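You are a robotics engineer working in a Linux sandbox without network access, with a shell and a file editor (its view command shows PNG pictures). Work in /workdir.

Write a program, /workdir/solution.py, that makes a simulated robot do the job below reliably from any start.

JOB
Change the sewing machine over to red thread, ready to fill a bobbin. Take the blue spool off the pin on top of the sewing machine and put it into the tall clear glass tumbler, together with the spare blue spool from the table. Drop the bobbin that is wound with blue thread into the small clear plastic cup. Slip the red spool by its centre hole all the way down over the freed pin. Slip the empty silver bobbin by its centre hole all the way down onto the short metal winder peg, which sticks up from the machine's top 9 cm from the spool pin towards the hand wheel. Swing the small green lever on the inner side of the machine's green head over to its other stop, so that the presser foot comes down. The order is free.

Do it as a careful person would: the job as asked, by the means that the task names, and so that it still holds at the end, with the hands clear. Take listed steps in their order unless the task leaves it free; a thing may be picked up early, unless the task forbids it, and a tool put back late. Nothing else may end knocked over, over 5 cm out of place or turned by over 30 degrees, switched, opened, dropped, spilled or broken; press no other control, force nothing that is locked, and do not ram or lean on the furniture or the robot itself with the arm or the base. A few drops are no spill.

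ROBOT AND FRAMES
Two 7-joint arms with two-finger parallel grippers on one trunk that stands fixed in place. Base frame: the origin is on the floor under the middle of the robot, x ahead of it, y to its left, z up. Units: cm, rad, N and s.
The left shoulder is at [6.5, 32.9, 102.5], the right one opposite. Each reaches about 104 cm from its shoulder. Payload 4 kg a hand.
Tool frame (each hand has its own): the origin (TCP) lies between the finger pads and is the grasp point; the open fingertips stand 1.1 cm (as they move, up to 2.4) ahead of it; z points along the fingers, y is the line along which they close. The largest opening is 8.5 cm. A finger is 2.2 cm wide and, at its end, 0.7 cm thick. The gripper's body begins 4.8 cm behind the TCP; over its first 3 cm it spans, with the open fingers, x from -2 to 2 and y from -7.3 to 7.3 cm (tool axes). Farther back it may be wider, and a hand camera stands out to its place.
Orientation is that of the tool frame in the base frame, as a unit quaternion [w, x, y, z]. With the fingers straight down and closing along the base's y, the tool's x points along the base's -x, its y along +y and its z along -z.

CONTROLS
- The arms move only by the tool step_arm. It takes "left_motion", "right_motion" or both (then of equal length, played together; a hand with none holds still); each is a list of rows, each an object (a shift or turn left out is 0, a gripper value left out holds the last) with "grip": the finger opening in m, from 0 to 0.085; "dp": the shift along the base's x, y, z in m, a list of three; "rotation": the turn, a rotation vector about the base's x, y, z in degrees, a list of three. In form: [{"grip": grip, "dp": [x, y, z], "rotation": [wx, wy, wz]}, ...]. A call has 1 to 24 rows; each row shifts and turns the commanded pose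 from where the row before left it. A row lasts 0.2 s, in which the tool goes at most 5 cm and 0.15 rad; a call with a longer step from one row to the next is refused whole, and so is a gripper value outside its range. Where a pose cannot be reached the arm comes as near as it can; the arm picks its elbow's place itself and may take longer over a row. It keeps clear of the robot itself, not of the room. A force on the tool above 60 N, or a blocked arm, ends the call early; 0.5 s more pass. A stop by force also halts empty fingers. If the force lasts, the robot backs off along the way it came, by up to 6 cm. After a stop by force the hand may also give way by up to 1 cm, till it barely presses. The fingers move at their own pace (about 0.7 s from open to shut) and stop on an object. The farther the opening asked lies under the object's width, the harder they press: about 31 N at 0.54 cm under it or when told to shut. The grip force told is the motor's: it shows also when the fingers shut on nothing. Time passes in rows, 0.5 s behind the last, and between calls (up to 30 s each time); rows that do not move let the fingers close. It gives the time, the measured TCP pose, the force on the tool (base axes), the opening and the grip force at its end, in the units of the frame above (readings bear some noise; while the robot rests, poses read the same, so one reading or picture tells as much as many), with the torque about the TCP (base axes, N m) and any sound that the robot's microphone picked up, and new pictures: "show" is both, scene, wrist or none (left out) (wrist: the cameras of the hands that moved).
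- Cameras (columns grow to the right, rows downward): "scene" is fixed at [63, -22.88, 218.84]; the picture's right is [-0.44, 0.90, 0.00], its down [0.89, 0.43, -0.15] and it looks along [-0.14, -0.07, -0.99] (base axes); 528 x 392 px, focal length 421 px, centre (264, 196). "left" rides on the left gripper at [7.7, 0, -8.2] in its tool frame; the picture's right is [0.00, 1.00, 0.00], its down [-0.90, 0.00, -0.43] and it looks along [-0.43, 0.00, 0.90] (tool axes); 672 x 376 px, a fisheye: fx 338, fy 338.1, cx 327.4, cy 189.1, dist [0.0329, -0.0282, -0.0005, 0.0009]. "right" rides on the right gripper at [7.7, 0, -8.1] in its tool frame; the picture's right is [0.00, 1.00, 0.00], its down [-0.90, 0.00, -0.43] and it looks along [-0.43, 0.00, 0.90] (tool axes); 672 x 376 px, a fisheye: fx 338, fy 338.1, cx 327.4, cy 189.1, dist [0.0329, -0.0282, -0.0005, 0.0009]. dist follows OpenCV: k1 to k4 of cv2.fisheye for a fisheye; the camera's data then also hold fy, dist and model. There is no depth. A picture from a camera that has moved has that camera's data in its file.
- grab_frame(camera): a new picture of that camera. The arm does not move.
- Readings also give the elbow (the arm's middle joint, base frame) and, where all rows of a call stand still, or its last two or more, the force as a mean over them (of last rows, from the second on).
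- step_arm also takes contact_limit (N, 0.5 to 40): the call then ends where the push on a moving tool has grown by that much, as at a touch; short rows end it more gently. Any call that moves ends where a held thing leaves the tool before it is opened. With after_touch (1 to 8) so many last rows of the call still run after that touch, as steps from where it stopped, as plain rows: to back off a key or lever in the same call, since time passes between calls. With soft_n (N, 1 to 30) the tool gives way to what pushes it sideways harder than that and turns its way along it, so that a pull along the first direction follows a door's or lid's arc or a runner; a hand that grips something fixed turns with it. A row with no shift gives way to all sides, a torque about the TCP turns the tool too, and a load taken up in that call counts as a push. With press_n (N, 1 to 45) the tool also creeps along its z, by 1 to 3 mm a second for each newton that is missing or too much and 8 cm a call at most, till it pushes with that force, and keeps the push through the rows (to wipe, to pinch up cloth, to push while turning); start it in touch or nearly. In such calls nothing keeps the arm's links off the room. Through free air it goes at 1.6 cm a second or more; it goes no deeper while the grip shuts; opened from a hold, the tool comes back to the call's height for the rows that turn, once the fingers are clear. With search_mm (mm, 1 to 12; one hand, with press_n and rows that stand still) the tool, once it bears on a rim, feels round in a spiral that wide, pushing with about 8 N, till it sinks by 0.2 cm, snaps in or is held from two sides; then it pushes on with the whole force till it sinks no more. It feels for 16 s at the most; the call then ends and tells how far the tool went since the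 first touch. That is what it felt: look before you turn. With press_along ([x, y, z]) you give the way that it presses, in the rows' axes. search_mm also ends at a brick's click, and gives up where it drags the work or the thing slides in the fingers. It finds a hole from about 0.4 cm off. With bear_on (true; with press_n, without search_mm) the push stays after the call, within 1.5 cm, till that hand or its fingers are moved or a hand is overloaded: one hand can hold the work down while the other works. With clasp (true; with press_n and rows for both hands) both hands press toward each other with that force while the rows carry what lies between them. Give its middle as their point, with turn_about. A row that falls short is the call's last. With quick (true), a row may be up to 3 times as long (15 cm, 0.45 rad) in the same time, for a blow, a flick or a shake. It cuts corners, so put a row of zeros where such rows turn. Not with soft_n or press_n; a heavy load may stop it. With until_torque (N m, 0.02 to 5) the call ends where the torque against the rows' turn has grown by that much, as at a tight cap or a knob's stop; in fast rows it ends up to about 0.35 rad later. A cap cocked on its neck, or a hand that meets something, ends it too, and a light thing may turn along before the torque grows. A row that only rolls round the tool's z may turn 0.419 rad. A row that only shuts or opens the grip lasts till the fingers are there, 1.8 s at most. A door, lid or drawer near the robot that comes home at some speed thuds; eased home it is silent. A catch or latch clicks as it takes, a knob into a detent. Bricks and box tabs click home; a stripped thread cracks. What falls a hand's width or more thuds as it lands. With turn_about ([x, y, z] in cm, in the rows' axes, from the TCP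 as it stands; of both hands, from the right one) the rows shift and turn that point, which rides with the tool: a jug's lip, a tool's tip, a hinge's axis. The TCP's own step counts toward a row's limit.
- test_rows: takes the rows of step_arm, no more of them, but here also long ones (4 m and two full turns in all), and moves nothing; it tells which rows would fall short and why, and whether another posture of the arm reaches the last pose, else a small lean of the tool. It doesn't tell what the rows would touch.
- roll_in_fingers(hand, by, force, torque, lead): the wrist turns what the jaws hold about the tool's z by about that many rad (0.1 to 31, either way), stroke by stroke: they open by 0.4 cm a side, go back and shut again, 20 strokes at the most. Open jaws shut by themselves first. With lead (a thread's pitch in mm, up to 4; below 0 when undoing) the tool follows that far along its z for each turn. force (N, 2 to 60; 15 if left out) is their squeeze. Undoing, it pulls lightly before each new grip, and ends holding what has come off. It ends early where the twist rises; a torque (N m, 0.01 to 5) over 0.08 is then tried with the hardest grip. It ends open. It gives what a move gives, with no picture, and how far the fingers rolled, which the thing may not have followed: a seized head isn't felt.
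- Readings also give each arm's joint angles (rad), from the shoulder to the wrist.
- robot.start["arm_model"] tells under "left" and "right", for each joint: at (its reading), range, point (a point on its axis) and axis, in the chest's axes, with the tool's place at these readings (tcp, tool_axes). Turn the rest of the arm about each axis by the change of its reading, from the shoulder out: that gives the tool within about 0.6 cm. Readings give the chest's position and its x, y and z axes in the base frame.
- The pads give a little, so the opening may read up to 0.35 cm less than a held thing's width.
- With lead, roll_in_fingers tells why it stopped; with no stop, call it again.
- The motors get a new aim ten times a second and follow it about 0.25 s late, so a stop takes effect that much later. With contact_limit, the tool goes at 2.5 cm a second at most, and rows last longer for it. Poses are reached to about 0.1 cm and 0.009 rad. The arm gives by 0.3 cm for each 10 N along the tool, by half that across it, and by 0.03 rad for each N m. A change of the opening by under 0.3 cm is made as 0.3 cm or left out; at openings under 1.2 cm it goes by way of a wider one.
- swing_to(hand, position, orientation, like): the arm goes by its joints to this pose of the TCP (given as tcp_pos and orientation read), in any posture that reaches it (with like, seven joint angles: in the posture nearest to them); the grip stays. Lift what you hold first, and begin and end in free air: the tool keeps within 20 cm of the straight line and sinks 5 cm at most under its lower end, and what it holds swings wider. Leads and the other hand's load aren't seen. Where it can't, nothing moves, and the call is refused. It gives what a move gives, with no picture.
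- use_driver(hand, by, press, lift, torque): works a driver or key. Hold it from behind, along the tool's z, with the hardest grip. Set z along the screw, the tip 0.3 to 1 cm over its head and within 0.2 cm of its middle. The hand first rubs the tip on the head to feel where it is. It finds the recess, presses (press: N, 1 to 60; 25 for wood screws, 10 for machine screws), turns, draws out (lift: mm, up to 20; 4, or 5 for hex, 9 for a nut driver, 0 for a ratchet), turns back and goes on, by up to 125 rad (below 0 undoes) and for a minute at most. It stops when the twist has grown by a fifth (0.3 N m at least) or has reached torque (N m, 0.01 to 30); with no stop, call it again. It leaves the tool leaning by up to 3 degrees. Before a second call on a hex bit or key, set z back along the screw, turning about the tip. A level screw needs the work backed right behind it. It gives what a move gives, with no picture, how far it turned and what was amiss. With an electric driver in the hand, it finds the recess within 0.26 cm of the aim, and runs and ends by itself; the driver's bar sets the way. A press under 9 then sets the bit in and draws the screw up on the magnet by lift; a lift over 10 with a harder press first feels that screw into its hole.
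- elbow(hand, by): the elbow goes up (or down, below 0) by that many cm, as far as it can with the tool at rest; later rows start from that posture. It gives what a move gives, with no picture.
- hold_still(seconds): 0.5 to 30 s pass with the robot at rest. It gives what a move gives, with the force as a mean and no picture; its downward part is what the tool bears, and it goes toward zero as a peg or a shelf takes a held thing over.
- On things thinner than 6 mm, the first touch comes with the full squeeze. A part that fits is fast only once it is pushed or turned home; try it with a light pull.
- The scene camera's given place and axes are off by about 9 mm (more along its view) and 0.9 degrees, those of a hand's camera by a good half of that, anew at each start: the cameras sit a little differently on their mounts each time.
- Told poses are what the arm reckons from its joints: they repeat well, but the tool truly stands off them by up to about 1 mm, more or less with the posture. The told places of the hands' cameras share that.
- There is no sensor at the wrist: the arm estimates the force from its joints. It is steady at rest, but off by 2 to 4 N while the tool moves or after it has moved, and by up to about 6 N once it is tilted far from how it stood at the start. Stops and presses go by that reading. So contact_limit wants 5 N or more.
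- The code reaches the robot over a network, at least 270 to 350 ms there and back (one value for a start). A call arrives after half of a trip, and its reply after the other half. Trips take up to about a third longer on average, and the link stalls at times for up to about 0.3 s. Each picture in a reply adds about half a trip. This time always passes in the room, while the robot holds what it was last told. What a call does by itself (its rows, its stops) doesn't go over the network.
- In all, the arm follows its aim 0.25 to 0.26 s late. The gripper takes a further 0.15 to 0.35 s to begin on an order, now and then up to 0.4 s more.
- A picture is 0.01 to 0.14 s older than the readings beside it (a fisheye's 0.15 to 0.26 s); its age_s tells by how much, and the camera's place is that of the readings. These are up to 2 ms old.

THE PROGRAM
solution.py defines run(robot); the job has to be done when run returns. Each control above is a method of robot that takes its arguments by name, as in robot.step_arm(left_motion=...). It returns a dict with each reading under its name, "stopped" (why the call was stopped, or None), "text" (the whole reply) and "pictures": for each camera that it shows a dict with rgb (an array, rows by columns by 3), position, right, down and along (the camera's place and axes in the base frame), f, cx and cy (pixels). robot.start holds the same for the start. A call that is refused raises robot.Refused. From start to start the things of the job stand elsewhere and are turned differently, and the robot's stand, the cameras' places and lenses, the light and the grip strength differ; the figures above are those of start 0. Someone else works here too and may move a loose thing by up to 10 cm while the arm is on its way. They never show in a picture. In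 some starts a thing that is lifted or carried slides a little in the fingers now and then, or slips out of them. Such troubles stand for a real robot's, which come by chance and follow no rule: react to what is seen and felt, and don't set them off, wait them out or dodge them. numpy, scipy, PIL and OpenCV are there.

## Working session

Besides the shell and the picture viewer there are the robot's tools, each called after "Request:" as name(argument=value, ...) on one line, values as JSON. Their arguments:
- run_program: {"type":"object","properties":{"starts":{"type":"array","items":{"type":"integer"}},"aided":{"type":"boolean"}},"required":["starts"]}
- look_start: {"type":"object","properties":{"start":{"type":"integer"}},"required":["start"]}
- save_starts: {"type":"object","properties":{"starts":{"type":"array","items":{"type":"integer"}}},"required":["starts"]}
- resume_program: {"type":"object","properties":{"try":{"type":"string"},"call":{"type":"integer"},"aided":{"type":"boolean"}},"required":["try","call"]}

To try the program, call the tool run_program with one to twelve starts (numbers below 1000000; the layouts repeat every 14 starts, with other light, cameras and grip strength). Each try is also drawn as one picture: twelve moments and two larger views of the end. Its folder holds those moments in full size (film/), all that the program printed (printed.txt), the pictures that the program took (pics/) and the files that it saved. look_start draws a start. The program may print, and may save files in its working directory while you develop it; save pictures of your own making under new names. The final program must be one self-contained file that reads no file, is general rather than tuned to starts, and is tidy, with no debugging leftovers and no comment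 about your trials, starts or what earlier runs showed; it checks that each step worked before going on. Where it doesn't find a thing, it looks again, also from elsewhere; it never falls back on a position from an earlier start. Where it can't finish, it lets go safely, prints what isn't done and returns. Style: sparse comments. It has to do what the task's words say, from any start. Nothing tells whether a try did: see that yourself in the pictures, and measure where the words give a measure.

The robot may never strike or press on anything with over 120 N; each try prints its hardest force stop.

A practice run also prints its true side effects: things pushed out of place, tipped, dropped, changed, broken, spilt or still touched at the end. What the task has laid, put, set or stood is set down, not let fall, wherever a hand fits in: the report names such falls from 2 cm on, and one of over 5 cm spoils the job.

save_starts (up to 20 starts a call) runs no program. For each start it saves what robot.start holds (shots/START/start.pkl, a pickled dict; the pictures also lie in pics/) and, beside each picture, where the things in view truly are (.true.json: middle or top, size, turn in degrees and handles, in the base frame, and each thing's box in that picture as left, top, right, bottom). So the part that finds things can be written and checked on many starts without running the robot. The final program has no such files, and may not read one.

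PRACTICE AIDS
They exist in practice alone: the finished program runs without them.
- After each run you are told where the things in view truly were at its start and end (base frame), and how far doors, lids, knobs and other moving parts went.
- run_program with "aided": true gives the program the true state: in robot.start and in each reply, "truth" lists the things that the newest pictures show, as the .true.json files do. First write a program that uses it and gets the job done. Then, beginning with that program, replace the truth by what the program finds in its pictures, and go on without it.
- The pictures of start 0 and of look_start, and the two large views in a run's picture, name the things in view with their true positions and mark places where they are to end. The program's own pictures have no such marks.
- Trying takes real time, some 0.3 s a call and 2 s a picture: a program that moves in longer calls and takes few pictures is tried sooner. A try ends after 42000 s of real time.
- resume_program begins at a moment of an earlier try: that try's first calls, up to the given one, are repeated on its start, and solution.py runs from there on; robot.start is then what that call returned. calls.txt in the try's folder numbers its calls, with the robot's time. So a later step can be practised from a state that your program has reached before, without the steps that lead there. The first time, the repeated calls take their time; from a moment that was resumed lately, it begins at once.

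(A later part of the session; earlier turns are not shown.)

```bash
cd /workdir/dev; cat parts/27_eyes.py parts/30_arm.py
```

```text
# ---------------------------------------------------------------- keeping track

MOUNT_SPREAD = np.array([0.5, 0.5, 0.5, 0.009, 0.009, 0.009])
FARTHEST_MOVE = 12.0


@dataclass
class Sighting:
    """The ray to a thing's top in the camera's own axes, with the camera's told pose."""
    camera: int
    position: np.ndarray
    axes: np.ndarray
    ray: np.ndarray
    z: float


def landings(sightings):
    """A function that gives, for the cameras' mounts, where the rays meet their levels and how long they are."""
    camera, position, axes, ray, z = map(np.array, zip(*(vars(sighting).values() for sighting in sightings)))

    def land(mounts):
        eye = position + np.einsum('nij,nj->ni', axes, mounts[camera, :3])
        way = np.einsum('nij,njk,nk->ni', axes, turn(mounts[:, 3:])[camera], ray)
        length = (z - eye[:, 2]) / way[:, 2]
        return (eye + length[:, None] * way)[:, :2], length
    return land


class Eyes:
    """Keeps the world up to date from the hand cameras, and learns how these sit on their mounts."""

    def __init__(self, link, world):
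        self.link, self.world = link, world
        self.mounts, self.tracks, self.calibrated = np.zeros((2, 6)), [], set()
        self.loose, self.fixed, self.seen, self.unnamed = [], [], [], []

    def ignore(self, thing):
        self.loose, self.fixed = ([other for other in group if other is not thing] for group in (self.loose, self.fixed))

    def take(self, arm):
        return Picture(self.link.frame(arm.side), self.mounts[arm.index], arm)

    def look(self, arm):
        """Takes a picture and follows the load, the things on the machine and the loose things in it."""
        picture, world, self.seen, self.unnamed = self.take(arm), self.world, [], []
        if arm.load:
            self.fit_load(picture, arm)
        for thing in self.fixed + [thing for thing in self.loose if thing in world.things]:
            self.confirm(picture, arm, thing)
        for shape in (TUMBLER, CUP, RED_SPOOL, BLUE_BOBBIN):
            missing = [thing for thing in self.loose if thing.kind.radius == shape.radius and thing not in self.seen]
            for found in standing(picture, world, shape, TABLE_Z, TABLE_AREA) if missing else []:
                self.claim(picture, arm, found, [thing for thing in missing if thing not in self.seen])
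        for thing, finder, (level, area) in product(self.loose, (standing, lying), LEVELS):
            if thing.kind.hole and thing.centre is not None and thing not in world.things:
                for found in finder(picture, world, thing.kind, level, area):
                    self.claim(picture, arm, found, [thing] * (thing not in self.seen))
        self.calibrate()
        if arm in self.calibrated:
            world.yaw += 0.7 * heading_error(picture, world)
        return picture

    def leeway(self, picture, arm, thing):
        return 0.4 + picture.distance(thing.top) * (0.01 if arm in self.calibrated else 0.04)

    def confirm(self, picture, arm, thing):
        if picture.distance(thing.top) > 52 or self.world.hides(thing.top, picture.position, (thing,)):
            return
        freedoms = sliding if thing.upright else rolling
        found, fit = settle(picture, thing, freedoms(self.leeway(picture, arm, thing) / 1.5))
        if is_there(picture, found, fit) and kind_by_thread(picture, found) in (None, thing.kind):
            self.record(picture, arm, thing, found)

    def claim(self, picture, arm, found, missing):
        """Takes what was found for a missing thing that has been moved or had no known place."""
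        kind, world = kind_by_thread(picture, found), self.world
        through = found.top + [[0], [2]] * unit(found.top - picture.position)
        known = [thing for thing in world.things if thing not in missing]
        if world.hides(found.top, picture.position, missing) or any(thing.gap(through).min() < 0.5 for thing in known):
            return
        shifts = {thing: thing.apart(found) if thing in world.things else FARTHEST_MOVE for thing in missing}
        suited = [thing for thing in missing if (kind == thing.kind if kind else shifts[thing] < FARTHEST_MOVE)]
        if not suited:
            self.unnamed += [found] * (kind is None)
            return
        thing = min(suited, key=shifts.get)
        if shifts[thing] > 1.5 * self.leeway(picture, arm, found) or not thing.upright:
            if thing in world.things and thing.kind.rim and fits_in_place(picture, thing):
                return
            world.place(thing, found)
        for other in missing:
            if other is not thing and shifts[other] < found.kind.radius:
                world.forget(other)
        self.record(picture, arm, thing, found)

    def record(self, picture, arm, thing, found):
        self.seen.append(thing)
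        if not found.upright:
            self.world.place(thing, found)
            return
        if not thing.track:
            self.tracks.append(thing.track)
        ray = unit(found.top - picture.position) @ picture.axes
        thing.track.append(Sighting(arm.index, *picture.told, ray, found.top[2]))

    def calibrate(self):
        """Finds the mounts for which all rays to the same thing meet, and places the things by them."""
        tracks = [track for track in self.tracks if len(track) > 1]
        if tracks:
            land = landings(sum(tracks, []))
            owner = np.repeat(np.arange(len(tracks)), [len(track) for track in tracks])
            places, length = land(self.mounts)
            spread = np.hypot(0.04, 0.0015 * length)[:, None]

            def misses(x):
                off = land(x[:12].reshape(2, 6) * MOUNT_SPREAD)[0] - x[12:].reshape(-1, 2)[owner]
                return np.r_[(off / spread).ravel(), x[:12]]
            first = np.r_[(self.mounts / MOUNT_SPREAD).ravel(), places[np.searchsorted(owner, range(len(tracks)))].ravel()]
            self.mounts = least_squares(misses, first, loss='soft_l1', max_nfev=30).x[:12].reshape(2, 6) * MOUNT_SPREAD
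        for thing in self.fixed + self.world.things:
            if thing.track:
                places, length = landings(thing.track)(self.mounts)
                # The arm's own error changes with its posture, so the latest sighting counts most.
                weights = 1 / np.hypot(0.002 * length, np.r_[np.full(len(length) - 1, 0.15), 0]) ** 2
                thing.centre = np.r_[np.average(places, 0, weights), thing.centre[2]]

    def fit_load(self, picture, arm, proof=0.07):
        """Measures how the load sits in the fingers; a slide along its axis or a tilt has to fit better by proof."""
        p, r = arm.pose
        held, picture.load = arm.load.carried_by(p, r), None
        forward = np.cross(r[:, 1], held.axis)
        sideways = [np.r_[0.4 * held.kind.radius * forward, 0, 0, 0], np.r_[0.2 * r[:, 1], 0, 0, 0]]
        found, fit = settle(picture, held, sideways)
        slid, better = settle(picture, held, sideways + [np.r_[0.6 * held.axis, 0, 0, 0], np.r_[0, 0, 0, 0.2 * r[:, 1]]])
        if better > fit + proof:
            found, fit = slid, better
        if fit > 0.4:
            arm.load = found.seen_from(p, r)
        picture.load = arm.load

    def inside(self, picture, vessel, kind, floor):
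        """The reels that stand in a vessel."""
        area = area_round(self.world, vessel.centre, vessel.kind.radius + 1)
        found = standing(picture, self.world, kind, floor, area)
        return [thing for thing in found if np.linalg.norm((thing.centre - vessel.centre)[:2]) < vessel.kind.radius - kind.radius]


# ---------------------------------------------------------------- moving the arms

@dataclass(eq=False)
class Option:
    """One way to do a step: the hand's poses, of which the first lies in free air."""
    poses: list
    cost: float = 0.0

    def change_to(self, other):
        (p0, r0), (p1, r1) = self.poses[2], other.poses[2]
        return np.hypot(np.linalg.norm(p1 - p0), 4 * np.linalg.norm(turn_between(r0, r1)))


@dataclass
class Ways:
    """The options for a step, the fingers' opening in it, and what they may come close to."""
    options: list
    opening: float = None
    skip: tuple = ()


@dataclass
class Plan:
    option: Option
    posture: np.ndarray
    cost: float
    route: list = None


def raised(pose, by):
    return pose[0] + by * UP, pose[1]


def paths(options):
    """Positions and axes at short intervals along each option."""
    p, r = (np.array([[pose[k] for pose in option.poses] for option in options]) for k in (0, 1))
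    legs = [glide(p[:, k], r[:, k], p[:, k + 1], r[:, k + 1], 3.0) for k in range(p.shape[1] - 1)]
    return [np.concatenate(part, 1) for part in zip((p[:, :1], r[:, :1]), *legs)]


class Link:
    """The robot, with its latest readings."""

    def __init__(self, robot):
        self.robot, self.last = robot, robot.start

    def call(self, control, **arguments):
        try:
            self.last = getattr(self.robot, control)(**arguments)
        except self.robot.Refused as refusal:
            raise NoWay(str(refusal)) from refusal
        return self.last

    def frame(self, camera):
        return self.robot.grab_frame(camera=camera)['pictures'][camera]


class Arm:
    """Plans and makes one arm's moves, while the other arm rests in the posture it began in."""

    def __init__(self, link, world, index):
        self.link, self.world, self.index, self.side = link, world, index, ('left', 'right')[index]
        start = link.robot.start
        self.chain = Chain(start['arm_model'][self.side], np.array(start['chest position']))
        self.aim = self.rest_pose = self.pose
        self.rest = self.q
        self.other = self.load = None
        self.random = np.random.default_rng(0)

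    def reading(self, name):
        return np.array(self.link.last[f'{self.side}_{name}'])

    @property
    def pose(self):
        w, x, y, z = self.reading('orientation')
        return self.reading('tcp_pos'), Rotation.from_quat([x, y, z, w]).as_matrix()

    @property
    def q(self):
        return self.reading('joint angles')

    @property
    def opening(self):
        return float(self.reading('opening'))

    def hand_gap(self, p, r, spheres, skip=()):
        centres = p[..., None, :] + spheres[:, :3] @ np.swapaxes(r, -1, -2)
        return (self.world.gap(centres, skip) - spheres[:, 3]).min(-1)

    def travel_gap(self, p, r):
        """Clearance of hand and load from all that is known, and from whatever may stand on the table."""
        spheres = hand_spheres(self.opening)
        if self.load:
            kind = self.load.kind
            ends = [self.load.centre + s * max(kind.height / 2 - 1, 0) * self.load.axis for s in (-1, 1)]
            spheres = np.vstack([spheres, [(*end, kind.radius + 0.3) for end in ends]])
        lowest = (p[..., 2:] + r[..., 2, :] @ spheres[:, :3].T - spheres[:, 3]).min(-1)
        return np.minimum(self.hand_gap(p, r, spheres), lowest - TRAVEL_Z)

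    def body_gap(self, q):
        """Clearance of the links from the room, and of links and hand from the robot itself."""
        p, r, points, _ = self.chain.forward(q)
        links, radii = Chain.link_spheres(points)
        gap = (self.world.gap(links) - radii).min(1)
        hand = p[:, None] + np.array([[0, 0, -4], [0, 0, -13], [0, 0, -22], [8, 0, -10]]) @ np.swapaxes(r, 1, 2)
        body, radii = np.concatenate([links, hand], 1), np.r_[radii, 7.5, 6, 6, 7]
        gap = np.minimum(gap, (box_gap(body, ROBOT_BOXES) - radii).min(1))
        shoulder = self.chain.shoulder
        for end in (shoulder - 30 * UP, points[:, 3:4]):
            gap = np.minimum(gap, (segment_gap(body[:, -4:], shoulder, end) - radii[-4:] - 7).min(1))
        tcp, _, far, _ = self.other.chain.forward(self.other.rest[None])
        line = [far[0, 1] - 30 * UP, far[0, 1], far[0, 3], far[0, 5], tcp[0]]
        for a, b, radius in zip(line, line[1:], (7, 8, 8, 12)):
            gap = np.minimum(gap, (segment_gap(body, a, b) - radii - radius).min(1))
        return gap

    def rehearse(self, q, p, r):
        """Follows each row of poses from its posture: the cost (inf where it fails), the last postures."""
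        q, worst = q.copy(), np.zeros(len(q))
        for k in range(p.shape[1]):
            live = np.isfinite(worst)
            if not live.any():
                break
            moved, miss = self.chain.follow(q[live], p[live, k], r[live, k], 3)
            slack, gap = self.chain.slack(moved), self.body_gap(moved)
            jump = np.abs(moved - q[live]).max(1)
            cost = 6 * np.maximum(0.35 - slack, 0) + 0.3 * np.maximum(5 - gap, 0) + 4 * np.maximum(jump - 0.25, 0)
            cost[(miss > 0.01) | (slack < 0) | (gap < 0) | (jump > 0.6)] = np.inf
            worst[live], q[live] = np.maximum(worst[live], cost), moved
        return worst, q

    def travel_cost(self, q):
        way = np.abs(q - self.q)
        return 0.5 * way.max(-1) + 0.2 * way.sum(-1)

    def option_costs(self, ways, p, r):
        """What each option costs for the hand alone; inf where it would hit something."""
        spheres = hand_spheres(ways.opening or self.opening)
        gap = self.hand_gap(p, r, spheres, ways.skip).min(1)
        crowding = np.maximum(2 - self.hand_gap(p, r, spheres[PAD_SPHERES:], ways.skip).min(1), 0)
        return np.where(gap > -0.2, [option.cost for option in ways.options] + 0.8 * crowding - 25 * np.minimum(gap, 0), np.inf)

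    def is_clear(self, ways, option):
        spheres = hand_spheres(ways.opening or self.opening)
        return self.hand_gap(*paths([option]), spheres, ways.skip).min() > -0.4

    def plans(self, ways):
        """The workable options with their postures, cheapest first."""
        if not ways.options:
            return []
        p, r = paths(ways.options)
        cost = self.option_costs(ways, p, r)
        free = np.flatnonzero(np.isfinite(cost))
        q, owner = self.chain.postures(p[free, 0], r[free, 0])
        owner = free[owner]
        total = cost[owner] + self.travel_cost(q)
        best = np.argsort(total)[:600]
        q, owner = q[best], owner[best]
        total = total[best] + self.rehearse(q, p[owner], r[owner])[0] + 0.5
        return [Plan(ways.options[owner[k]], q[k], total[k]) for k in np.argsort(total) if np.isfinite(total[k])]

    def effort(self, ways):
        return min((plan.cost for plan in self.plans(ways)), default=np.inf)

    def routes_to(self, p1, r1):
        """Straight moves from here to a pose: direct, or over a raised level."""
        p0, r0 = self.aim
        yield [(p1, r1)]
        front = self.world.axes[:, 1]
        for level in (100, 108, 116, 124):
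            a, b = (np.r_[p[:2], max(p[2], level)] for p in (p0, p1))
            if level > min(p0[2], p1[2]):
                yield [(a, r0), (b, r1), (p1, r1)]
                ahead = [p + front * max(24 - self.world.to_machine(p)[1], 0) for p in (a, b)]
                yield [(a, r0), (ahead[0], r0), (ahead[1], r1), (b, r1), (p1, r1)]

    def keeps_clear(self, p, r, goal, margin):
        """Whether the hand keeps the margin, which shrinks toward both ends of its way."""
        here = min(self.travel_gap(*self.aim), 0) + np.linalg.norm(p - self.aim[0], axis=1) / 4
        there = np.linalg.norm(p - goal, axis=1) / 4
        return bool(np.all(self.travel_gap(p, r) > np.minimum(np.minimum(here, there), margin) - 0.2))

    def straight_plan(self, ways, option):
        """A plan that gets to the option by straight moves, if there is one."""
        p, r = paths([option])
        for route in self.routes_to(*option.poses[0]):
            stops = [self.aim] + route
            way = [np.concatenate(part) for part in zip(*(glide(*a, *b) for a, b in zip(stops, stops[1:])))]
            if self.keeps_clear(*way, p[0, 0], 1.7):
                strain, end = self.rehearse(self.q[None], way[0][None], way[1][None])
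                cost = strain / 3 + self.rehearse(end, p, r)[0] + self.travel_cost(end)
                cost += self.option_costs(replace(ways, options=[option]), p, r)
                if np.isfinite(cost[0]):
                    return Plan(option, end[0], cost[0], route)
        return None

    def swing_is_clear(self, q0, q1, goal):
        shares = np.linspace(0, 1, int(np.abs(q1 - q0).max() / 0.05) + 2)[1:, None]
        q = q0 + shares * (q1 - q0)
        return np.all(self.body_gap(q) > -0.3) and self.keeps_clear(*self.chain.forward(q)[:2], goal, 3.0)

    def joint_route(self, posture):
        """Postures that lead clear of everything to the given one, by as few detours as will do."""
        goal = self.chain.forward(posture[None])[0][0]
        if self.swing_is_clear(self.q, posture, goal):
            return [posture]
        ends = []
        for q in (self.q, posture):
            p, r = self.chain.forward(q[None])[:2]
            back = unit(np.r_[self.chain.shoulder[:2] - p[0, :2], 0])
            high, miss = self.chain.follow(q[None], p + 10 * UP + 6 * back, r, 8)
            good = miss[0] < 0.01 and self.chain.slack(high)[0] > 0 and self.swing_is_clear(q, high[0], goal)
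            ends.append(high[0] if good else q)
        if self.swing_is_clear(*ends, goal):
            return ends + [posture]
        vias = ends[0] + self.random.uniform(0.2, 0.8, (600, 1)) * (ends[1] - ends[0])
        vias += self.random.normal(size=(600, 7)) * self.random.uniform(0.1, 0.8, (600, 1))
        good = (self.body_gap(vias) > 1) & (self.travel_gap(*self.chain.forward(vias)[:2]) > 4)
        vias = vias[good & (self.chain.slack(vias) > 0)]
        length = sum(np.linalg.norm((vias - q) * [2, 2, 2, 2, 1, 1, 1], axis=1) for q in ends)
        for via in vias[np.argsort(length)][:120]:
            if self.swing_is_clear(ends[0], via, goal) and self.swing_is_clear(via, ends[1], goal):
                return [ends[0], via, ends[1], posture]
        return None

    def swing(self, posture, pose=None):
        start = self.q
        if pose is None and np.abs(posture - start).max() < 0.01:
            return
        p, r = self.chain.forward(start + np.linspace(0, 1, 21)[:, None] * (posture - start))[:2]
        stray = np.linalg.norm(p - np.linspace(p[0], p[-1], 21), axis=1).max()
        if stray > 12 or p[:, 2].min() < min(p[0, 2], p[-1, 2]) - 3:
            self.swing((start + posture) / 2)
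            self.swing(posture, pose)
            return
        p, r = pose or (p[-1], r[-1])
        x, y, z, w = Rotation.from_matrix(r).as_quat().tolist()
        self.link.call('swing_to', hand=self.side, position=p.tolist(), orientation=[w, x, y, z], like=posture.tolist())
        self.aim = (p, r)
        self.check_arrival()

    def swing_round(self, posture, pose):
        route = self.joint_route(posture)
        if route is None:
            raise NoWay('no clear way leads there')
        for q in route[:-1]:
            self.swing(q)
        self.swing(posture, pose)

    def reach(self, ways):
        """Brings the hand to the first pose of the best option, and returns that option."""
        plans = self.plans(ways)
        straight = [self.straight_plan(ways, option) for option in list(dict.fromkeys(p.option for p in plans))[:4]]
        setting_out = self.aim
        for plan in sorted(plans[:8] + [plan for plan in straight if plan], key=lambda plan: plan.cost):
            if plan.route and self.aim is setting_out:
                self.move(*plan.route)
                return plan.option
            with suppress(NoWay):
                self.swing_round(plan.posture, plan.option.poses[0])
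                return plan.option
        raise NoWay('no clear way leads there')

    def back_off(self):
        """Leaves tight quarters, straight up or else backward."""
        p, r = self.aim
        for way in (UP, -r[:, 2]):
            path = p + np.arange(20)[:, None] * way
            gaps = self.travel_gap(path, r)
            end = np.argmax(gaps > 1)
            if gaps[end] > 1 and gaps[:end + 1].min() > gaps[0] - 0.3:
                self.move((path[end], r), shift=1.5)
                return

    def park(self):
        self.back_off()
        try:
            self.swing_round(self.rest, self.rest_pose)
        except NoWay:
            self.reach(Ways([Option([(self.rest_pose[0], tool_axes(azimuth, 0))]) for azimuth in AZIMUTHS]))
            self.rest, self.rest_pose = self.q, self.aim

    def check_arrival(self):
        stopped = self.link.last['stopped']
        p, r = self.pose
        if stopped or np.linalg.norm(p - self.aim[0]) > 0.8 or np.linalg.norm(turn_between(r, self.aim[1])) > 0.06:
            self.aim = (p, r)
            raise Trouble(f'the {self.side} hand did not arrive: {stopped}')

    def rows(self, poses, shift):
        """Rows in the steps that the robot resolves, so that the aim stays its commanded pose."""
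        rows = []
        for pose in poses:
            for p, r in zip(*glide(*self.aim, *pose, shift)):
                step = np.round(p - self.aim[0], 2)
                spin = np.round(np.degrees(turn_between(self.aim[1], r)), 2)
                self.aim = (self.aim[0] + step, turn(rad(spin)) @ self.aim[1])
                rows.append({'dp': (step / 100).tolist(), 'rotation': spin.tolist()})
        return rows

    def play(self, rows, **limits):
        """Tells whether the rows were stopped; a load that is gone is a trouble."""
        stopped = any(self.link.call('step_arm', **{f'{self.side}_motion': rows[k:k + 24]}, **limits)['stopped']
                      for k in range(0, len(rows), 24))
        if stopped:
            self.aim = self.pose
        if self.load and self.opening < 1.4 * self.load.kind.radius:
            raise Trouble(f'the {self.load.kind.name} left the fingers')
        return stopped

    def move(self, *poses, shift=4.0):
        self.play(self.rows(poses, shift))
        self.check_arrival()

    def feel(self, *poses, limit=8.0):
        """A slow move that ends at a touch; tells whether there was one."""
        return self.play(self.rows(poses, 0.5), contact_limit=limit)

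    def press(self, *places, shift=0.25):
        """Aims at places that the hand may be kept from, and returns where it rests."""
        if self.play(self.rows([(place, self.aim[1]) for place in places], shift) + [{}]):
            raise Trouble(f'the {self.side} hand was stopped: {self.link.last["stopped"]}')
        return self.pose[0]

    def creep(self, goal, give, step):
        """Goes down step by step till the hand lags behind by give more than before; tells whether it did."""
        lag = self.pose[0][2] - self.aim[0][2]
        places = glide(*self.aim, goal, self.aim[1], step)[0]
        return any(self.press(place)[2] - place[2] > lag + give for place in places)

    def ease(self):
        """Stops pressing down."""
        self.press(np.r_[self.aim[0][:2], self.pose[0][2]], shift=0.5)

    def grip(self, opening):
        self.link.call('step_arm', **{f'{self.side}_motion': [{'grip': float(opening) / 100}]})
```

```bash
cd /workdir/dev; sed -n 1,330p parts/40_job.py
```

```text
# ---------------------------------------------------------------- grasps and places

@dataclass
class Grasp:
    """The pads' point, across from their middle and back from their tip, that meets the thing's axis at a height."""
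    tilt: float
    across: float
    back: float
    height: float
    cost: float = 0.0

    def load(self, kind):
        """The thing in the tool frame."""
        axis = UP @ tool_axes(0, self.tilt)
        hold = np.array([self.across, 0, finger_reach(1.9 * kind.radius) - self.back])
        return Thing(kind, hold + (kind.height / 2 - self.height) * axis, axis)


def firm_grasps(kind, tilts):
    """Grasps for the tilts in degrees, the first being the best liked."""
    if kind.height == RED_SPOOL.height:
        return [Grasp(rad(tilt), 0, 1.4, 3.7, 0.6 * k) for k, tilt in enumerate(tilts)]
    return [Grasp(rad(tilt), -0.85 * np.sin(rad(tilt)), 0.5, 0.85, 0.6 * k) for k, tilt in enumerate(tilts)]


def side_grasps(kind):
    """Grasps of a lying reel, from which it can be stood up."""
    if kind.height == RED_SPOOL.height:
        return [Grasp(rad(tilt), 0, 0.6, 3.9, 0.1 * (tilt - 68)) for tilt in (68, 78, 88)]
    return [Grasp(rad(tilt), 0, 0.5, kind.height / 2) for tilt in (80, 90)]


def tip_grasps(across, lean):
    """Grasps at a spool's very top, which leave the fingers room in the tumbler."""
    return [Grasp(rad(tilt) + lean, across, 0.5, 4.5) for tilt in (12, 2, 21, 28, 35, 44)]


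def pitch_of(load):
    """The tilt of the fingers at which the load is upright."""
    return np.arctan2(load.axis[0], -load.axis[2])


def carrying(load, foot, azimuth, lean=0.0):
    """The hand's pose that stands the load on its foot, leaning toward the azimuth."""
    r = tool_axes(azimuth, pitch_of(load) - lean)
    return foot - r @ load.foot, r


def viewing(point, distance, slant, azimuth=None):
    options = []
    for farther, steeper, toward in product((0, 5, 11), (0, 0.4 * slant, -0.3 * slant), AZIMUTHS):
        r = tool_axes(toward, rad(slant - steeper + 17))
        eye = point - (distance + farther) * tool_axes(toward, rad(slant - steeper))[:, 2]
        wish = 0 if azimuth is None else 8 * np.linalg.norm(heading(toward) - heading(azimuth))
        options.append(Option([(eye - r @ CAMERA_PLACE, r)], 0.15 * farther + 3 * abs(steeper) / slant + wish))
    return Ways(options)


def picking(thing, grasp):
    """View, hover, grasp and lift."""
    load, options = grasp.load(thing.kind), []
    if thing.upright:
        ats = [carrying(load, thing.foot, azimuth) for azimuth in rad(np.arange(0, 360, 5))]
    else:
        ats = [carrying(load, end, azimuth_of(thing.centre - end), np.pi / 2) for end in (thing.foot, thing.top)]
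    hover, lift = thing.kind.height - grasp.height + 2.5, max(TRAVEL_Z + 1.5 - thing.foot[2], 5.2)
    for at in ats:
        view = at[0] - 8 * at[1][:, 2] + 2 * UP
        view[2] = max(view[2], TRAVEL_Z + 5)
        options.append(Option([(view, at[1]), raised(at, hover), at, raised(at, lift)]))
    return Ways(options, 2.6 * thing.kind.radius, (thing, 'pin', 'peg'))


def setting_down(load, spot):
    """Upright, or as nearly so as the hand's body lets it."""
    kind = load.kind
    lean = max(pitch_of(load) - rad(72 if kind.height > 2 * kind.radius else 60), 0)
    ats = [carrying(load, spot + 1.5 * kind.radius * np.sin(lean) * UP, azimuth, lean) for azimuth in AZIMUTHS]
    options = [Option([raised(at, TRAVEL_Z + 1.5 - spot[2]), raised(at, 3), at]) for at in ats]
    return Ways(options, 2 * kind.radius + 1.0)


def threading(load, seat, top):
    """Beside the pin with its foot in view, above it, and down over it."""
    options = []
    for azimuth in AZIMUTHS:
        at = carrying(load, seat.top, azimuth)
        above = raised(at, top - seat.top[2] + 1.5)
        options.append(Option([(above[0] - 3.4 * load.kind.radius * heading(azimuth), at[1]), above, at]))
    return Ways(options, 2 * load.kind.radius + 0.5, ('pin', 'peg'))


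def peeking(load, vessel, azimuth, lean=0.0):
    return carrying(load, np.r_[vessel.centre[:2], TRAVEL_Z + 2] - 4.5 * heading(azimuth), azimuth, lean)


def dropping(load, cup):
    """Only the thin ends of the pads dip into the cup: the rest of the opened fingers would jam in it."""
    options = []
    for azimuth in AZIMUTHS:
        p, r = at = carrying(load, cup.top, azimuth)
        thick = p + r @ [-0.75, 0, finger_reach(2.5) - 0.6]
        at = raised(at, cup.top[2] + 0.35 - thick[2])
        options.append(Option([peeking(load, cup, azimuth), raised(at, 4), at]))
    return Ways(options, 2.5, (cup,))


def deepest_foot(load, offset, lean):
    """How low the spool's foot gets at this offset in the tumbler before the opened fingers meet the glass."""
    p, r = carrying(load, np.array([offset, 0, 0]), 0, lean)
    edges = p + finger_edges(3.3) @ r.T
    for foot in TUMBLER_FLOOR + np.arange(0.5, 4.5, 0.1):
        heights = edges[:, 2] + foot
        room = np.interp(heights, *TUMBLER_INSIDE) + 0.03 - np.hypot(edges[:, 0], edges[:, 1])
        if np.all((room > 0) | (heights > TUMBLER_INSIDE[0][1] + 0.1)):
            break
    return foot


def stowing(load, tumbler, taken):
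    """Two spools only just fit: the first leans into the near half, the second goes opposite to it."""
    if taken is None:
        slots = [(-1.65, FIRST_LEAN, AZIMUTHS, 0 * AZIMUTHS)]
    else:
        turns = rad(np.arange(-40, 41, 8))
        slots = [(offset, 0, azimuth_of(-offset * taken) + turns, 12 * turns ** 2) for offset in (1.58, -1.58)]
    options = []
    for offset, lean, azimuths, costs in slots:
        foot = deepest_foot(load, offset, lean)
        fall = foot - TUMBLER_FLOOR
        for azimuth, cost in zip(azimuths, costs):
            at = carrying(load, np.r_[tumbler.centre[:2], foot] + offset * heading(azimuth), azimuth, lean)
            poses = [peeking(load, tumbler, azimuth, lean), raised(at, tumbler.top[2] + 1.5 - foot), at]
            options.append(Option(poses, cost + 2 * fall + 6 * max(fall - 1.8, 0)))
    return Ways(options, 3.3, (tumbler,))


def lever_pushing(world):
    """The shut fingertips come down on the lever and follow its arc."""
    options = []
    for tilt, azimuth in product(rad([55, 70]), rad(np.arange(-120, -29, 15))):
        r = tool_axes(world.yaw + azimuth, tilt)
        arc = []
        for angle in np.linspace(LEVER_UP, LEVER_DOWN, 6):
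            touch = LEVER_PIVOT + turn([angle, 0, 0]) @ [0, 4.1, LEVER_RADIUS]
            arc.append((world.to_base(touch) - r @ [-1.1, 0, finger_reach(0) - 0.1], r))
        above = raised(arc[0], 1.5)
        options.append(Option([(above[0] - 9 * r[:, 2], r), above, *arc], 2 * abs(azimuth + rad(80))))
    return Ways(options, 0.1, ('lever',))


# ---------------------------------------------------------------- the job

class Job:
    def __init__(self, robot):
        self.link, self.world = Link(robot), World()
        self.eyes = Eyes(self.link, self.world)
        self.arms = [Arm(self.link, self.world, index) for index in (0, 1)]
        self.arms[0].other, self.arms[1].other = self.arms[::-1]
        self.arm = self.held = self.taken = self.pin = self.peg = None
        self.used, self.spare, self.red = Thing(BLUE_SPOOL), Thing(BLUE_SPOOL), Thing(RED_SPOOL)
        self.wound, self.empty = Thing(BLUE_BOBBIN), Thing(EMPTY_BOBBIN)
        self.tumbler, self.cup = Thing(TUMBLER), Thing(CUP)
        self.stowed = 0

    def work(self):
        """Does the steps, trying again those that fail; returns the ones left."""
        steps = {'spare blue spool into the tumbler': lambda: self.stow(self.spare),
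                 'blue spool from the pin into the tumbler': lambda: self.stow(self.used),
                 'red spool onto the pin': self.mount_spool,
                 'empty bobbin onto the winder peg': self.mount_bobbin,
                 'blue bobbin into the cup': self.drop_bobbin,
                 'presser foot down': self.lower_foot}
        if any(self.attempt(self.survey) for _ in range(3)):
            for _, name, _ in product(range(3), list(steps), range(2)):
                if name in steps and not self.held and self.attempt(steps[name]):
                    del steps[name]
        self.attempt(lambda: self.use(None))
        return list(steps)

    def attempt(self, step):
        try:
            step()
            return True
        except Trouble as trouble:
            print('Trouble:', trouble)
        for _ in range(5):
            with suppress(Trouble):
                self.recover()
                break
        return False

    def recover(self):
        """Gets the hand free and empty."""
        arm = self.arm
        if self.held and arm.opening < 0.6:
            self.lose(self.release())
        if arm:
            arm.back_off()
        if self.held:
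            for spot in self.free_spots(arm):
                if np.isfinite(arm.effort(setting_down(arm.load, spot))):
                    self.set_down(spot)
                    return

    def use(self, arm):
        if self.arm and self.arm is not arm:
            self.arm.park()
        self.arm = arm

    def preference(self, arm):
        return 0 if arm is self.arm else 2 if arm in self.eyes.calibrated else 3

    def best_arm(self, ways):
        efforts = {arm: arm.effort(ways) + self.preference(arm) for arm in self.arms}
        if np.isinf(min(efforts.values())):
            raise NoWay('neither arm gets there')
        return min(efforts, key=efforts.get)

    # -------- looking

    def view(self, *where):
        self.arm.reach(viewing(*where))
        return self.eyes.look(self.arm)

    def circle(self, point):
        """Looks at a point from several sides, which tells how the hand's camera sits."""
        self.view(point, 26, 20)
        azimuth = azimuth_of(self.arm.aim[1][:, 0])
        for distance, slant, aside in ((19, 20, -35), (19, 20, 35), (24, 40, 0)):
            self.view(point, distance, slant, azimuth + rad(aside))
        self.eyes.calibrated.add(self.arm)

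    def survey(self):
        world, eyes = self.world, self.eyes
        self.use(None)
        score, world.origin, world.yaw = find_machine(Picture(self.link.frame('scene')))
        if score < 0.2:
            raise Trouble('the sewing machine is not in view')
        world.doubt = 3.0
        point = world.to_base([-3, 1, 112])
        self.use(self.best_arm(viewing(point, 32, 20)))
        for azimuth in (None, *(world.yaw - rad([90, 30, 150]))):
            self.arm.reach(viewing(point, 32, 20, azimuth))
            found = find_pin_and_winder(eyes.take(self.arm), world)
            if found:
                break
        else:
            raise Trouble('the spool pin and the winder are not in view')
        spool, self.peg = found
        world.place(self.used, spool)
        world.align(self.used.centre, self.peg.centre)
        world.doubt = 1.0
        eyes.fixed, eyes.loose = [self.used, self.peg], [self.tumbler, self.cup, self.spare, self.red, self.wound, self.empty]
        eyes.look(self.arm)
        self.circle(world.to_base([-3, 1, 112]))
        world.align(self.used.centre, self.peg.centre)
        world.doubt = 0.0
        self.pin = standing_on(FELT, world.to_base(PIN_FOOT) - FELT.height * UP)
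        with suppress(Trouble):
            self.search(*eyes.loose)

    def search(self, *things):
        """Looks for those of the things whose place is not known, and tells whether all are known then."""
        world = self.world

        def missing():
            return [thing for thing in things if thing not in world.things]
        places = [[x, 27, TABLE_Z + 2] for x in (18, 0, 36)]
        for thing in missing():
            if thing.centre is not None:
                x, y, z = world.to_machine(thing.centre)
                under = [box[5] for box in MACHINE_BOXES.values() if box[5] < z and box_gap(np.r_[x, y, box[5]], [box]) < 2]
                places = [[x, y, max(under, default=TABLE_Z) + 2], *places, *OUT_OF_THE_WAY]
        for azimuth, place in product((None, *(world.yaw - rad([90, 20]))), places):
            with suppress(NoWay):
                if missing():
                    self.view(world.to_base(place), 32, 38, azimuth)
                for found in self.eyes.unnamed[:2]:
                    if any(thing.kind.radius == found.kind.radius for thing in missing()):
                        self.view(found.centre, 26, 52)
        return not missing()

    def locate(self, thing):
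        if not self.search(thing):
            raise Trouble(f'the {thing.kind.name} is not to be found')

    def approach(self, make_ways, target=None, peek=None):
        """Goes to the second pose of the best option, checking by eye at both poses that it still suits."""
        arm, eyes = self.arm, self.eyes
        for _ in range(5):
            ways = make_ways()
            planned = option = arm.reach(ways)
            if not arm.load:
                arm.grip(ways.opening)
            for k in (0, 1):
                if k:
                    arm.move(option.poses[1], shift=2)
                picture = eyes.look(arm)
                if peek and not k:
                    peek(picture)
                ways = make_ways()
                option = min(ways.options, key=planned.change_to)
                unseen = target in eyes.loose and target not in eyes.seen and is_gone(picture, target)
                if unseen or planned.change_to(option) > 1 or not arm.is_clear(ways, option):
                    break
            else:
                return option
            arm.move(planned.poses[0])
            if unseen:
                self.world.forget(target)
                self.locate(target)
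        raise Trouble('the way keeps changing')

    # -------- taking and leaving

    def choose(self, thing, grasps, placing):
        """The arms and grasps that can place the thing, and the best of them that can also pick it."""
        able, best, least = [], None, np.inf
        for grasp, arm in product(grasps, self.arms):
            cost = grasp.cost + self.preference(arm)
            cost += arm.effort(placing(grasp.load(thing.kind))) if cost + 3 < least else np.inf
            if np.isfinite(cost):
                able.append((cost, arm, grasp))
                cost += arm.effort(picking(thing, grasp)) if cost + 1 < least else np.inf
                if cost < least:
                    best, least = (arm, grasp), cost
        return [choice for _, *choice in sorted(able, key=lambda entry: entry[0])], best
```

```bash
cd /workdir/dev; sed -n 331,600p parts/40_job.py; cat parts/90_dev.py parts/t_slip.py
```

```text
    def fetch(self, thing, grasps, placing):
        """Picks the thing in a way that suits its place, if need be from a better spot on the table."""
        self.locate(thing)
        if not thing.upright:
            self.shift_aside(thing, side_grasps(thing.kind), self.free_spots(self.arm))
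        able, best = self.choose(thing, grasps, placing)
        if able and not best:
            arm, grasp = able[0]
            spots = (spot for spot in self.free_spots(arm) if np.isfinite(arm.effort(picking(standing_on(thing.kind, spot), grasp))))
            self.shift_aside(thing, firm_grasps(thing.kind, (45, 25, 35, 15, 5, 58, 51)), spots)
            _, best = self.choose(thing, grasps, placing)
        if not best:
            raise NoWay(f'no grasp suits the {thing.kind.name}')
        self.pick(thing, *best)

    def shift_aside(self, thing, grasps, spots):
        for spot in spots:
            _, best = self.choose(thing, grasps, partial(setting_down, spot=spot))
            if best:
                self.pick(thing, *best)
                self.set_down(spot)
                return
        raise NoWay(f'no grasp suits the {thing.kind.name}')

    def free_spots(self, arm):
        """Roomy spots on the table, those handiest for the arm first."""
        world = self.world
        local = level_grid(np.arange(-12, 39, 2.0), np.arange(18, 34, 2.0), TABLE_Z).reshape(-1, 3)
        spots, room = world.to_base(local), box_gap(local, list(MACHINE_BOXES.values())) - 2
        for thing in world.things:
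            if thing.centre[2] < TRAVEL_Z:
                room = np.minimum(room, np.linalg.norm((spots - thing.centre)[:, :2], axis=1) - thing.kind.radius)
        cost = 0.15 * np.abs(np.linalg.norm((spots - arm.chain.shoulder)[:, :2], axis=1) - 52) - np.minimum(room, 9)
        chosen = []
        for k in np.argsort(cost):
            if room[k] > 4 and all(np.linalg.norm(spots[k] - spot) > 5 for spot in chosen):
                chosen.append(spots[k])
        return chosen[:8]

    def pick(self, thing, arm, grasp):
        self.use(arm)
        if arm not in self.eyes.calibrated:
            self.circle(np.r_[thing.centre[:2], max(thing.centre[2], TRAVEL_Z + 2)])
        _, hover, at, lifted = self.approach(lambda: picking(thing, grasp), thing).poses
        if arm.feel(hover, at) and arm.pose[0][2] > at[0][2] + 0.4:
            raise Trouble(f'the fingers met something above the {thing.kind.name}')
        arm.grip(0)
        if not 0.8 < arm.opening / 2 / thing.kind.radius < 1.1:
            arm.grip(2 * thing.kind.radius + 1.2)
            raise Trouble(f'the fingers missed the {thing.kind.name}')
        self.held, arm.load = thing, grasp.load(thing.kind)
        self.world.forget(thing)
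        self.eyes.ignore(thing)
        self.eyes.fit_load(self.eyes.take(arm), arm)
        arm.move(lifted, shift=1.5)

    def release(self):
        thing, arm = self.held, self.arm
        there = arm.load.carried_by(*arm.pose)
        thing.centre, thing.axis, thing.track = there.centre, there.axis, []
        self.held = arm.load = None
        return thing

    def let_go(self, opening):
        self.arm.ease()
        self.arm.grip(max(opening, self.arm.opening + 0.35))
        return self.release()

    def lose(self, thing):
        self.world.forget(thing)
        self.eyes.ignore(thing)
        self.eyes.loose.append(thing)

    def set_down(self, spot):
        arm, kind = self.arm, self.held.kind
        clear, _, at = self.approach(lambda: setting_down(arm.load, spot)).poses
        arm.move(raised(at, 0.8), shift=1)
        arm.creep(at[0] - UP, 0.15, 0.25)
        thing = self.let_go(2 * kind.radius + 1.0)
        self.world.place(thing, standing_on(kind, np.r_[thing.centre[:2], TABLE_Z]))
        self.eyes.loose.append(thing)
        arm.move(clear, shift=2)

    # -------- the steps

    def stow(self, spool):
        self.locate(self.tumbler)
        if self.search(spool):
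            self.lower_spool(spool)
        if not self.is_stowed(self.eyes.look(self.arm)) and not self.verify(self.tumbler, 10, self.is_stowed):
            self.lose(spool)
            raise Trouble('the spool is not in the tumbler')
        self.eyes.ignore(spool)
        self.stowed += 1

    def lower_spool(self, spool):
        tumbler = self.tumbler
        grasps = tip_grasps(-0.65, FIRST_LEAN) if self.taken is None else tip_grasps(0.65, 0)
        self.fetch(spool, grasps, lambda load: stowing(load, tumbler, self.taken))
        arm = self.arm
        peek, above, at = self.approach(lambda: stowing(arm.load, tumbler, self.taken), tumbler, self.count_spools).poses
        place = tumbler.centre
        inside = raised(above, TUMBLER_FLOOR + 5.7 - arm.load.carried_by(*above).foot[2])
        if arm.feel(above, inside):
            raise Trouble('the spool met the tumbler')
        self.check_unmoved(tumbler, place)
        if self.taken is None or self.pass_neighbour(inside[0]):
            arm.creep(at[0], 0.3, 0.5)
        self.let_go(3.3)
        arm.move(above, peek, shift=1.5)

    def is_stowed(self, picture):
        """Whether one more spool stands in the tumbler, or else shows its thread there."""
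        count = self.count_spools(picture)
        return count > self.stowed if count else share_of(picture, floor_of(self.tumbler, 2), 2, 0.15) > 0.1

    def count_spools(self, picture):
        """Counts the spools that stand in the tumbler, and notes where a single one stands."""
        spools = self.eyes.inside(picture, self.tumbler, BLUE_SPOOL, TUMBLER_FLOOR)
        if len(spools) == 1:
            self.taken = (spools[0].centre - self.tumbler.centre) * [1, 1, 0]
        return len(spools)

    def pass_neighbour(self, start):
        """Lowers the held spool past the top of the one in the tumbler, out where the glass is wider."""
        arm = self.arm
        foot = (arm.load.carried_by(start, arm.aim[1]).foot - self.tumbler.centre) * [1, 1, 0]
        wide = 3.25 - np.linalg.norm(foot - self.taken)
        for more in (0, 0.15, 0.3):
            out = start + np.clip(wide + more, more, 0.3 + more / 2) * unit(foot)
            arm.press(np.r_[arm.aim[0][:2], start[2]], out)
            if not arm.creep(out - 1.4 * UP, 0.2, 0.3):
                return not arm.creep(start - 2.4 * UP, 0.4, 0.5)
        return False

    def check_unmoved(self, vessel, place):
        picture = self.eyes.look(self.arm)
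        if np.linalg.norm(vessel.centre - place) > 1.2 or is_gone(picture, vessel):
            raise Trouble(f'the {vessel.kind.name} has been moved')

    def verify(self, thing, slant, test):
        """Tests pictures of the thing from up to three sides."""
        facing = azimuth_of(self.arm.aim[1][:, 0])
        return any(test(self.view(thing.centre, 25, slant, facing + rad(aside))) for aside in (0, 70, -70))

    def drop_bobbin(self):
        cup, bobbin = self.cup, self.wound
        self.locate(cup)
        if self.search(bobbin):
            self.fetch(bobbin, firm_grasps(BLUE_BOBBIN, (25, 10, 35, 45, 50, 54, 58)), partial(dropping, cup=cup))
            arm = self.arm
            peek, above, at = self.approach(lambda: dropping(arm.load, cup), cup).poses
            place = cup.centre
            if arm.feel(above, at):
                raise Trouble('the hand met the cup')
            self.check_unmoved(cup, place)
            self.let_go(2.5)
            arm.move(above, peek, shift=1.5)
        if not self.verify(cup, 22, partial(holds_bobbin, cup=cup)):
            self.lose(bobbin)
            raise Trouble('the bobbin is not in the cup')
        self.eyes.ignore(bobbin)

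    def mount_spool(self):
        if np.linalg.norm((self.used.centre - self.pin.centre)[:2]) < 1.5:
            raise Trouble('the pin is not free')
        self.thread(self.red, self.pin, PIN_TOP, clearance=0.09)

    def mount_bobbin(self):
        self.thread(self.empty, self.peg, PEG_TOP, clearance=0.04)

    def thread(self, reel, seat, top, clearance):
        """Slips a reel over a pin, and pushes harder while it is not all the way down."""
        eyes = self.eyes
        self.fetch(reel, firm_grasps(reel.kind, (45, 30, 15, 56)), partial(threading, seat=seat, top=top))
        arm = self.arm
        eyes.ignore(seat)
        eyes.fixed.append(seat)
        beside, above, at = self.approach(lambda: threading(arm.load, seat, top)).poses
        arm.move(above)
        self.find_hole(at[0] + (top - seat.top[2]) * UP, clearance)
        for give in (0.5, 0.7, 0.7, 0.7):
            arm.creep(np.r_[arm.aim[0][:2], at[0][2] - 4], give, 0.4)
            eyes.fit_load(eyes.take(arm), arm, proof=0.03)
            if arm.load.carried_by(*arm.pose).foot[2] < seat.top[2] + 0.15:
                break
        if arm.load.carried_by(*arm.pose).foot[2] > top - 0.8:
            raise Trouble(f'the {reel.kind.name} does not go over the {seat.kind.name}')
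        self.let_go(2 * reel.kind.radius + 0.5)
        eyes.ignore(seat)
        self.world.place(reel, standing_on(reel.kind, np.r_[reel.foot[:2], seat.top[2]]))
        arm.move(raised(above, 0.5), raised(beside, 0.5), shift=2)
        if not self.verify(reel, 45, partial(self.is_seated, reel=reel, seat=seat)):
            if reel not in eyes.fixed:
                self.lose(reel)
            raise Trouble(f'the {reel.kind.name} is not down on the {seat.kind.name}')
        eyes.ignore(reel)

    def is_seated(self, picture, reel, seat):
        found, fit = settle(picture, reel, [*sliding(0.08), [0, 0, 1.2, 0, 0, 0]])
        if fit < reel.kind.least_fit:
            return False
        if found.foot[2] < seat.top[2] + 0.4:
            return True
        self.world.place(reel, found)
        self.eyes.fixed.append(reel)
        return False

    def find_hole(self, entry, clearance):
        """Taps the reel on the pin's tip, each time where its hole most likely is, till it sinks."""
        arm = self.arm
        grid = level_grid(*[np.arange(-0.6, 0.61, 0.02)] * 2, 0)
        away = np.linalg.norm(grid, axis=-1)
        prior = sum(weight * np.exp(-0.5 * (away / spread) ** 2) for weight, spread in ((1, 0.06), (0.06, 0.14), (0.004, 0.3)))
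        spot = np.array([clearance + 0.13, 0, 0])
        arm.press(entry + spot + 0.7 * UP, shift=0.5)
        if not arm.creep(entry + spot - 0.9 * UP, 0.25, 0.15):
            return
        depth, taps, bias = arm.aim[0][2] - entry[2], [arm.pose[0] - entry], np.zeros(3)
        for _ in range(70):
            sunk = [tap[2] < np.percentile(taps, 80, axis=0)[2] - 0.07 for tap in taps]
            if sunk[-1]:
                return
            belief = prior.copy()
            for tap, went_in in zip(taps, sunk):
                near = np.exp(-(np.linalg.norm((grid - tap)[..., :2], axis=-1) / clearance) ** 4)
                belief *= near + 0.02 if went_in else 1 - 0.9 * near
            bias += 0.4 * (taps[-1] - spot) * [1, 1, 0]
            spot = grid.reshape(-1, 3)[ndimage.gaussian_filter(belief, 35 * clearance).argmax()]
            low = entry + spot - bias + depth * UP
            arm.press(arm.aim[0] + 0.8 * UP, arm.aim[0] + 0.8 * UP, low + 0.8 * UP, low + 0.8 * UP, low, low, shift=0.3)
            taps.append(arm.pose[0] - entry)
        raise Trouble('the hole was not found')

    def lower_foot(self):
        ways = lever_pushing(self.world)
        self.use(self.best_arm(ways))
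        arm = self.arm
        if arm not in self.eyes.calibrated:
            self.circle(self.pin.centre + 3 * UP)
        clear, above, *arc = arm.reach(ways).poses
        arm.grip(0)
        arm.move(above)
        if not arm.feel(*arc, limit=35):
            arm.creep(arc[-1][0] - 2.5 * UP, 0.3, 0.2)
        arm.ease()
        arm.move(raised(arm.aim, 0.6), (arm.aim[0] + 0.6 * UP - 4 * clear[1][:, 2], clear[1]), clear, shift=2)
        arm.grip(4)
        if not lever_is_down(self.eyes.take(arm), self.world):
            raise Trouble('the lever is not down')


def run(robot):
    for step in Job(robot).work():
        print('Not done:', step)


# ---------------------------------------------------------------- DEV LOGGING
import pickle, time, traceback, sys as _sys
np.set_printoptions(precision=2, suppress=True, linewidth=200)
LOG, JOB = [], []
_trace_file, _print = open('trace.txt', 'w', buffering=1), print
def print(*a):
    _print(*a, file=_trace_file)
    if str(a[0]).startswith(('Not done', 'CRASH')): _print(*a)
NAMES = {4.0: 'tumbler', 3.0: 'dosing cup', 1.55: 'thread spool', 1.05: 'bobbin', 1.75: 'spool pin', 0.85: 'bobbin winder'}


def _true(T, thing):
    c = [t for t in T or [] if t['name'] == NAMES[thing.kind.radius]]
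    return min(c, key=lambda t: np.linalg.norm(np.array(t.get('centre', t.get('top'))) - thing.centre), default=None)


def _frame(self, camera):
    r = self.robot.grab_frame(camera=camera)
    job = JOB[0]
    names = [f.name for f in traceback.extract_stack()[:-1] if f.name not in ('take', 'look', '_look', 'wrapped', '<lambda>', '<genexpr>', 'attempt', 'work')]
    pic = dict(r['pictures'][camera]); pic['png'] = cv2.imencode('.png', pic.pop('rgb'))[1]
    arm = job.arm
    state = lambda t: (t.kind.name, None if t.centre is None else t.centre.copy(), t.axis.copy())
    LOG.append(dict(tag='.'.join(names[-3:]), side=camera, pic=pic, truth=r.get('truth'), t=self.last['t'], pose=arm and arm.pose, opening=arm and arm.opening,
                    load=arm and arm.load and state(arm.load), mounts=job.eyes.mounts.copy(), origin=job.world.origin, yaw=job.world.yaw,
                    things=[state(t) for t in job.world.things + job.eyes.fixed]))
    return r['pictures'][camera]
Link.frame = _frame


def _report(arm, things):
    T = LOG[-1]['truth']; out = []
    for t in things:
        u = _true(T, t)
        out.append(t.kind.name.replace(' ', '_') + ('' if not u else str((t.centre - np.array(u.get('centre', u.get('top'))))[:2])))
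    return ' '.join(out)


_old_look = Eyes.look
def _look(self, arm):
    t0 = time.process_time(); before = {t: t.centre.copy() for t in self.world.things}
    picture = _old_look(self, arm)
    print(f"  [{len(LOG) - 1}] t{LOG[-1]['t']:.0f} {LOG[-1]['tag']} {arm.side[0]} cpu{time.process_time() - t0:.1f}:", _report(arm, self.seen), f'yaw {np.degrees(self.world.yaw) % 45:.1f}')
    for t, c in before.items():
        if np.linalg.norm(t.centre - c) > 1 and arm in self.calibrated: print('   MOVED', t.kind.name, t.centre - c)
    return picture
Eyes.look = _look

_old_fit = Eyes.fit_load
def _fit(self, picture, arm, **k):
    before = arm.load
    _old_fit(self, picture, arm, **k)
    held = arm.load.carried_by(*arm.pose); u = _true(LOG[-1]['truth'], held)
    pitch = lambda l: np.degrees(np.arctan2(l.axis[0], -l.axis[2]))
    s = f'    load[{len(LOG) - 1}] {arm.load.centre} pitch {pitch(arm.load):.1f} change {arm.load.centre - before.centre} {pitch(arm.load) - pitch(before):.1f} op {arm.opening}'
    if u: s += f" err {held.centre - u['centre']} tilt {u['tilt']} believed {np.degrees(np.arccos(held.axis[2])):.0f}"
    print(s)
Eyes.fit_load = _fit


def _trace(cls, name, show=None):
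    old = getattr(cls, name)
    def wrapped(self, *a, **k):
        t0 = time.process_time()
        if cls is Job and not show: print(f'{name}', *[x.kind.name if isinstance(x, Thing) else x.side if isinstance(x, Arm) else f'tilt{np.degrees(x.tilt):.0f}' if isinstance(x, Grasp) else JOB[0].world.to_machine(x) if isinstance(x, np.ndarray) and x.shape == (3,) else '' for x in a], 't', self.link.last['t'])
        r = old(self, *a, **k)
        if show: print('   ', name, show(self, a, r), f'cpu{time.process_time() - t0:.1f}')
        return r
    setattr(cls, name, wrapped)
for _n in 'survey stow drop_bobbin mount_spool mount_bobbin lower_foot pick set_down recover shift_aside find_hole lose'.split(): _trace(Job, _n)
_trace(Job, 'choose', lambda s, a, r: ([(x.side[0], round(np.degrees(g.tilt))) for x, g in r[0]], r[1] and (r[1][0].side, round(np.degrees(r[1][1].tilt)))))
_trace(Job, 'count_spools', lambda s, a, r: (r, s.taken))
_trace(Job, 'pass_neighbour', lambda s, a, r: r)
_trace(Job, 'verify', lambda s, a, r: r)
_trace(Job, 'is_seated', lambda s, a, r: r)
_trace(Job, 'let_go', lambda s, a, r: (r.foot, s.arm.opening))
_trace(Arm, 'park', lambda s, a, r: s.side)
_trace(Arm, 'reach', lambda s, a, r: f"{s.side} az {(np.degrees(azimuth_of(s.aim[1][:, 0]) - s.world.yaw) + 180) % 360 - 180:.0f} q {s.q}")
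_trace(Arm, 'creep', lambda s, a, r: f"{r} left {s.pose[0] - a[0]} lag {s.pose[0] - s.aim[0]} F {s.reading('wrist_force')}")
_trace(Arm, 'feel', lambda s, a, r: f"{r} left {s.pose[0] - a[-1][0]}")
_old_press = Arm.press
def _press(self, *a, **k):
    r = _old_press(self, *a, **k)
    f = _sys._getframe(1)
    if f.f_back.f_code.co_name == 'creep' and f.f_back.f_back.f_back.f_code.co_name == 'thread': print('      push', (self.load.carried_by(*self.pose).foot[2]).round(2), r - self.aim[0], self.reading('wrist_force'))
    if f.f_code.co_name == 'find_hole': print('      tap', r - f.f_locals['entry'], self.reading('wrist_force'))
    return r
Arm.press = _press
_old_call = Link.call
def _call(self, control, **k):
    try: r = _old_call(self, control, **k)
    except NoWay as e: print('   REFUSED', e); raise
    if r['stopped']: print('   STOPPED', r['stopped'], 't', r['t'])
    for line in r['text'].split('\n'):
        if 'sound' in line or 'heard' in line: print('   SOUND', line, 't', r['t'])
    return r
Link.call = _call


def run(robot):
    JOB.append(Job(robot))
    try:
        for step in JOB[0].work(): print('Not done:', step)
    except Exception:
        print('CRASH', traceback.format_exc()[-500:])
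    print('mounts', JOB[0].eyes.mounts / MOUNT_SPREAD, 'end t', JOB[0].link.last['t'])
    pickle.dump(dict(log=LOG[:130]), open('log.pkl', 'wb'))

_SLIP = dict(left=None, done=set(), rng=None)
_pick0 = Job.pick
def _pick(self, thing, arm, grasp):
    if _SLIP['rng'] is None: _SLIP['rng'] = np.random.default_rng(int(abs(self.world.origin[0]) * 1e4))
    rng = _SLIP['rng']; _SLIP['left'] = None
    if thing not in _SLIP['done'] and rng.random() < 0.75: _SLIP['left'] = int(rng.integers(3, 14))
    _SLIP['done'].add(thing)
    return _pick0(self, thing, arm, grasp)
Job.pick = _pick
_play0 = Arm.play
def _play(self, rows, **limits):
    n = _SLIP['left']
    if self.load and n is not None and not limits:
        if n < len(rows) and n < 22:
            _SLIP['left'] = None
            rows = [dict(r) for r in rows[:n + 2]]; rows[max(n - 1, 0)]['grip'] = (self.opening + 0.9) / 100
            self.link.call('step_arm', **{f'{self.side}_motion': rows}); self.grip(0); self.aim = self.pose
            print('EMULATED SLIP', self.load.kind.name, self.world.to_machine(self.pose[0]), 'op', self.opening)
            return _play0(self, [])
        _SLIP['left'] = max(n - len(rows), 1)
    return _play0(self, rows, **limits)
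Arm.play = _play
```

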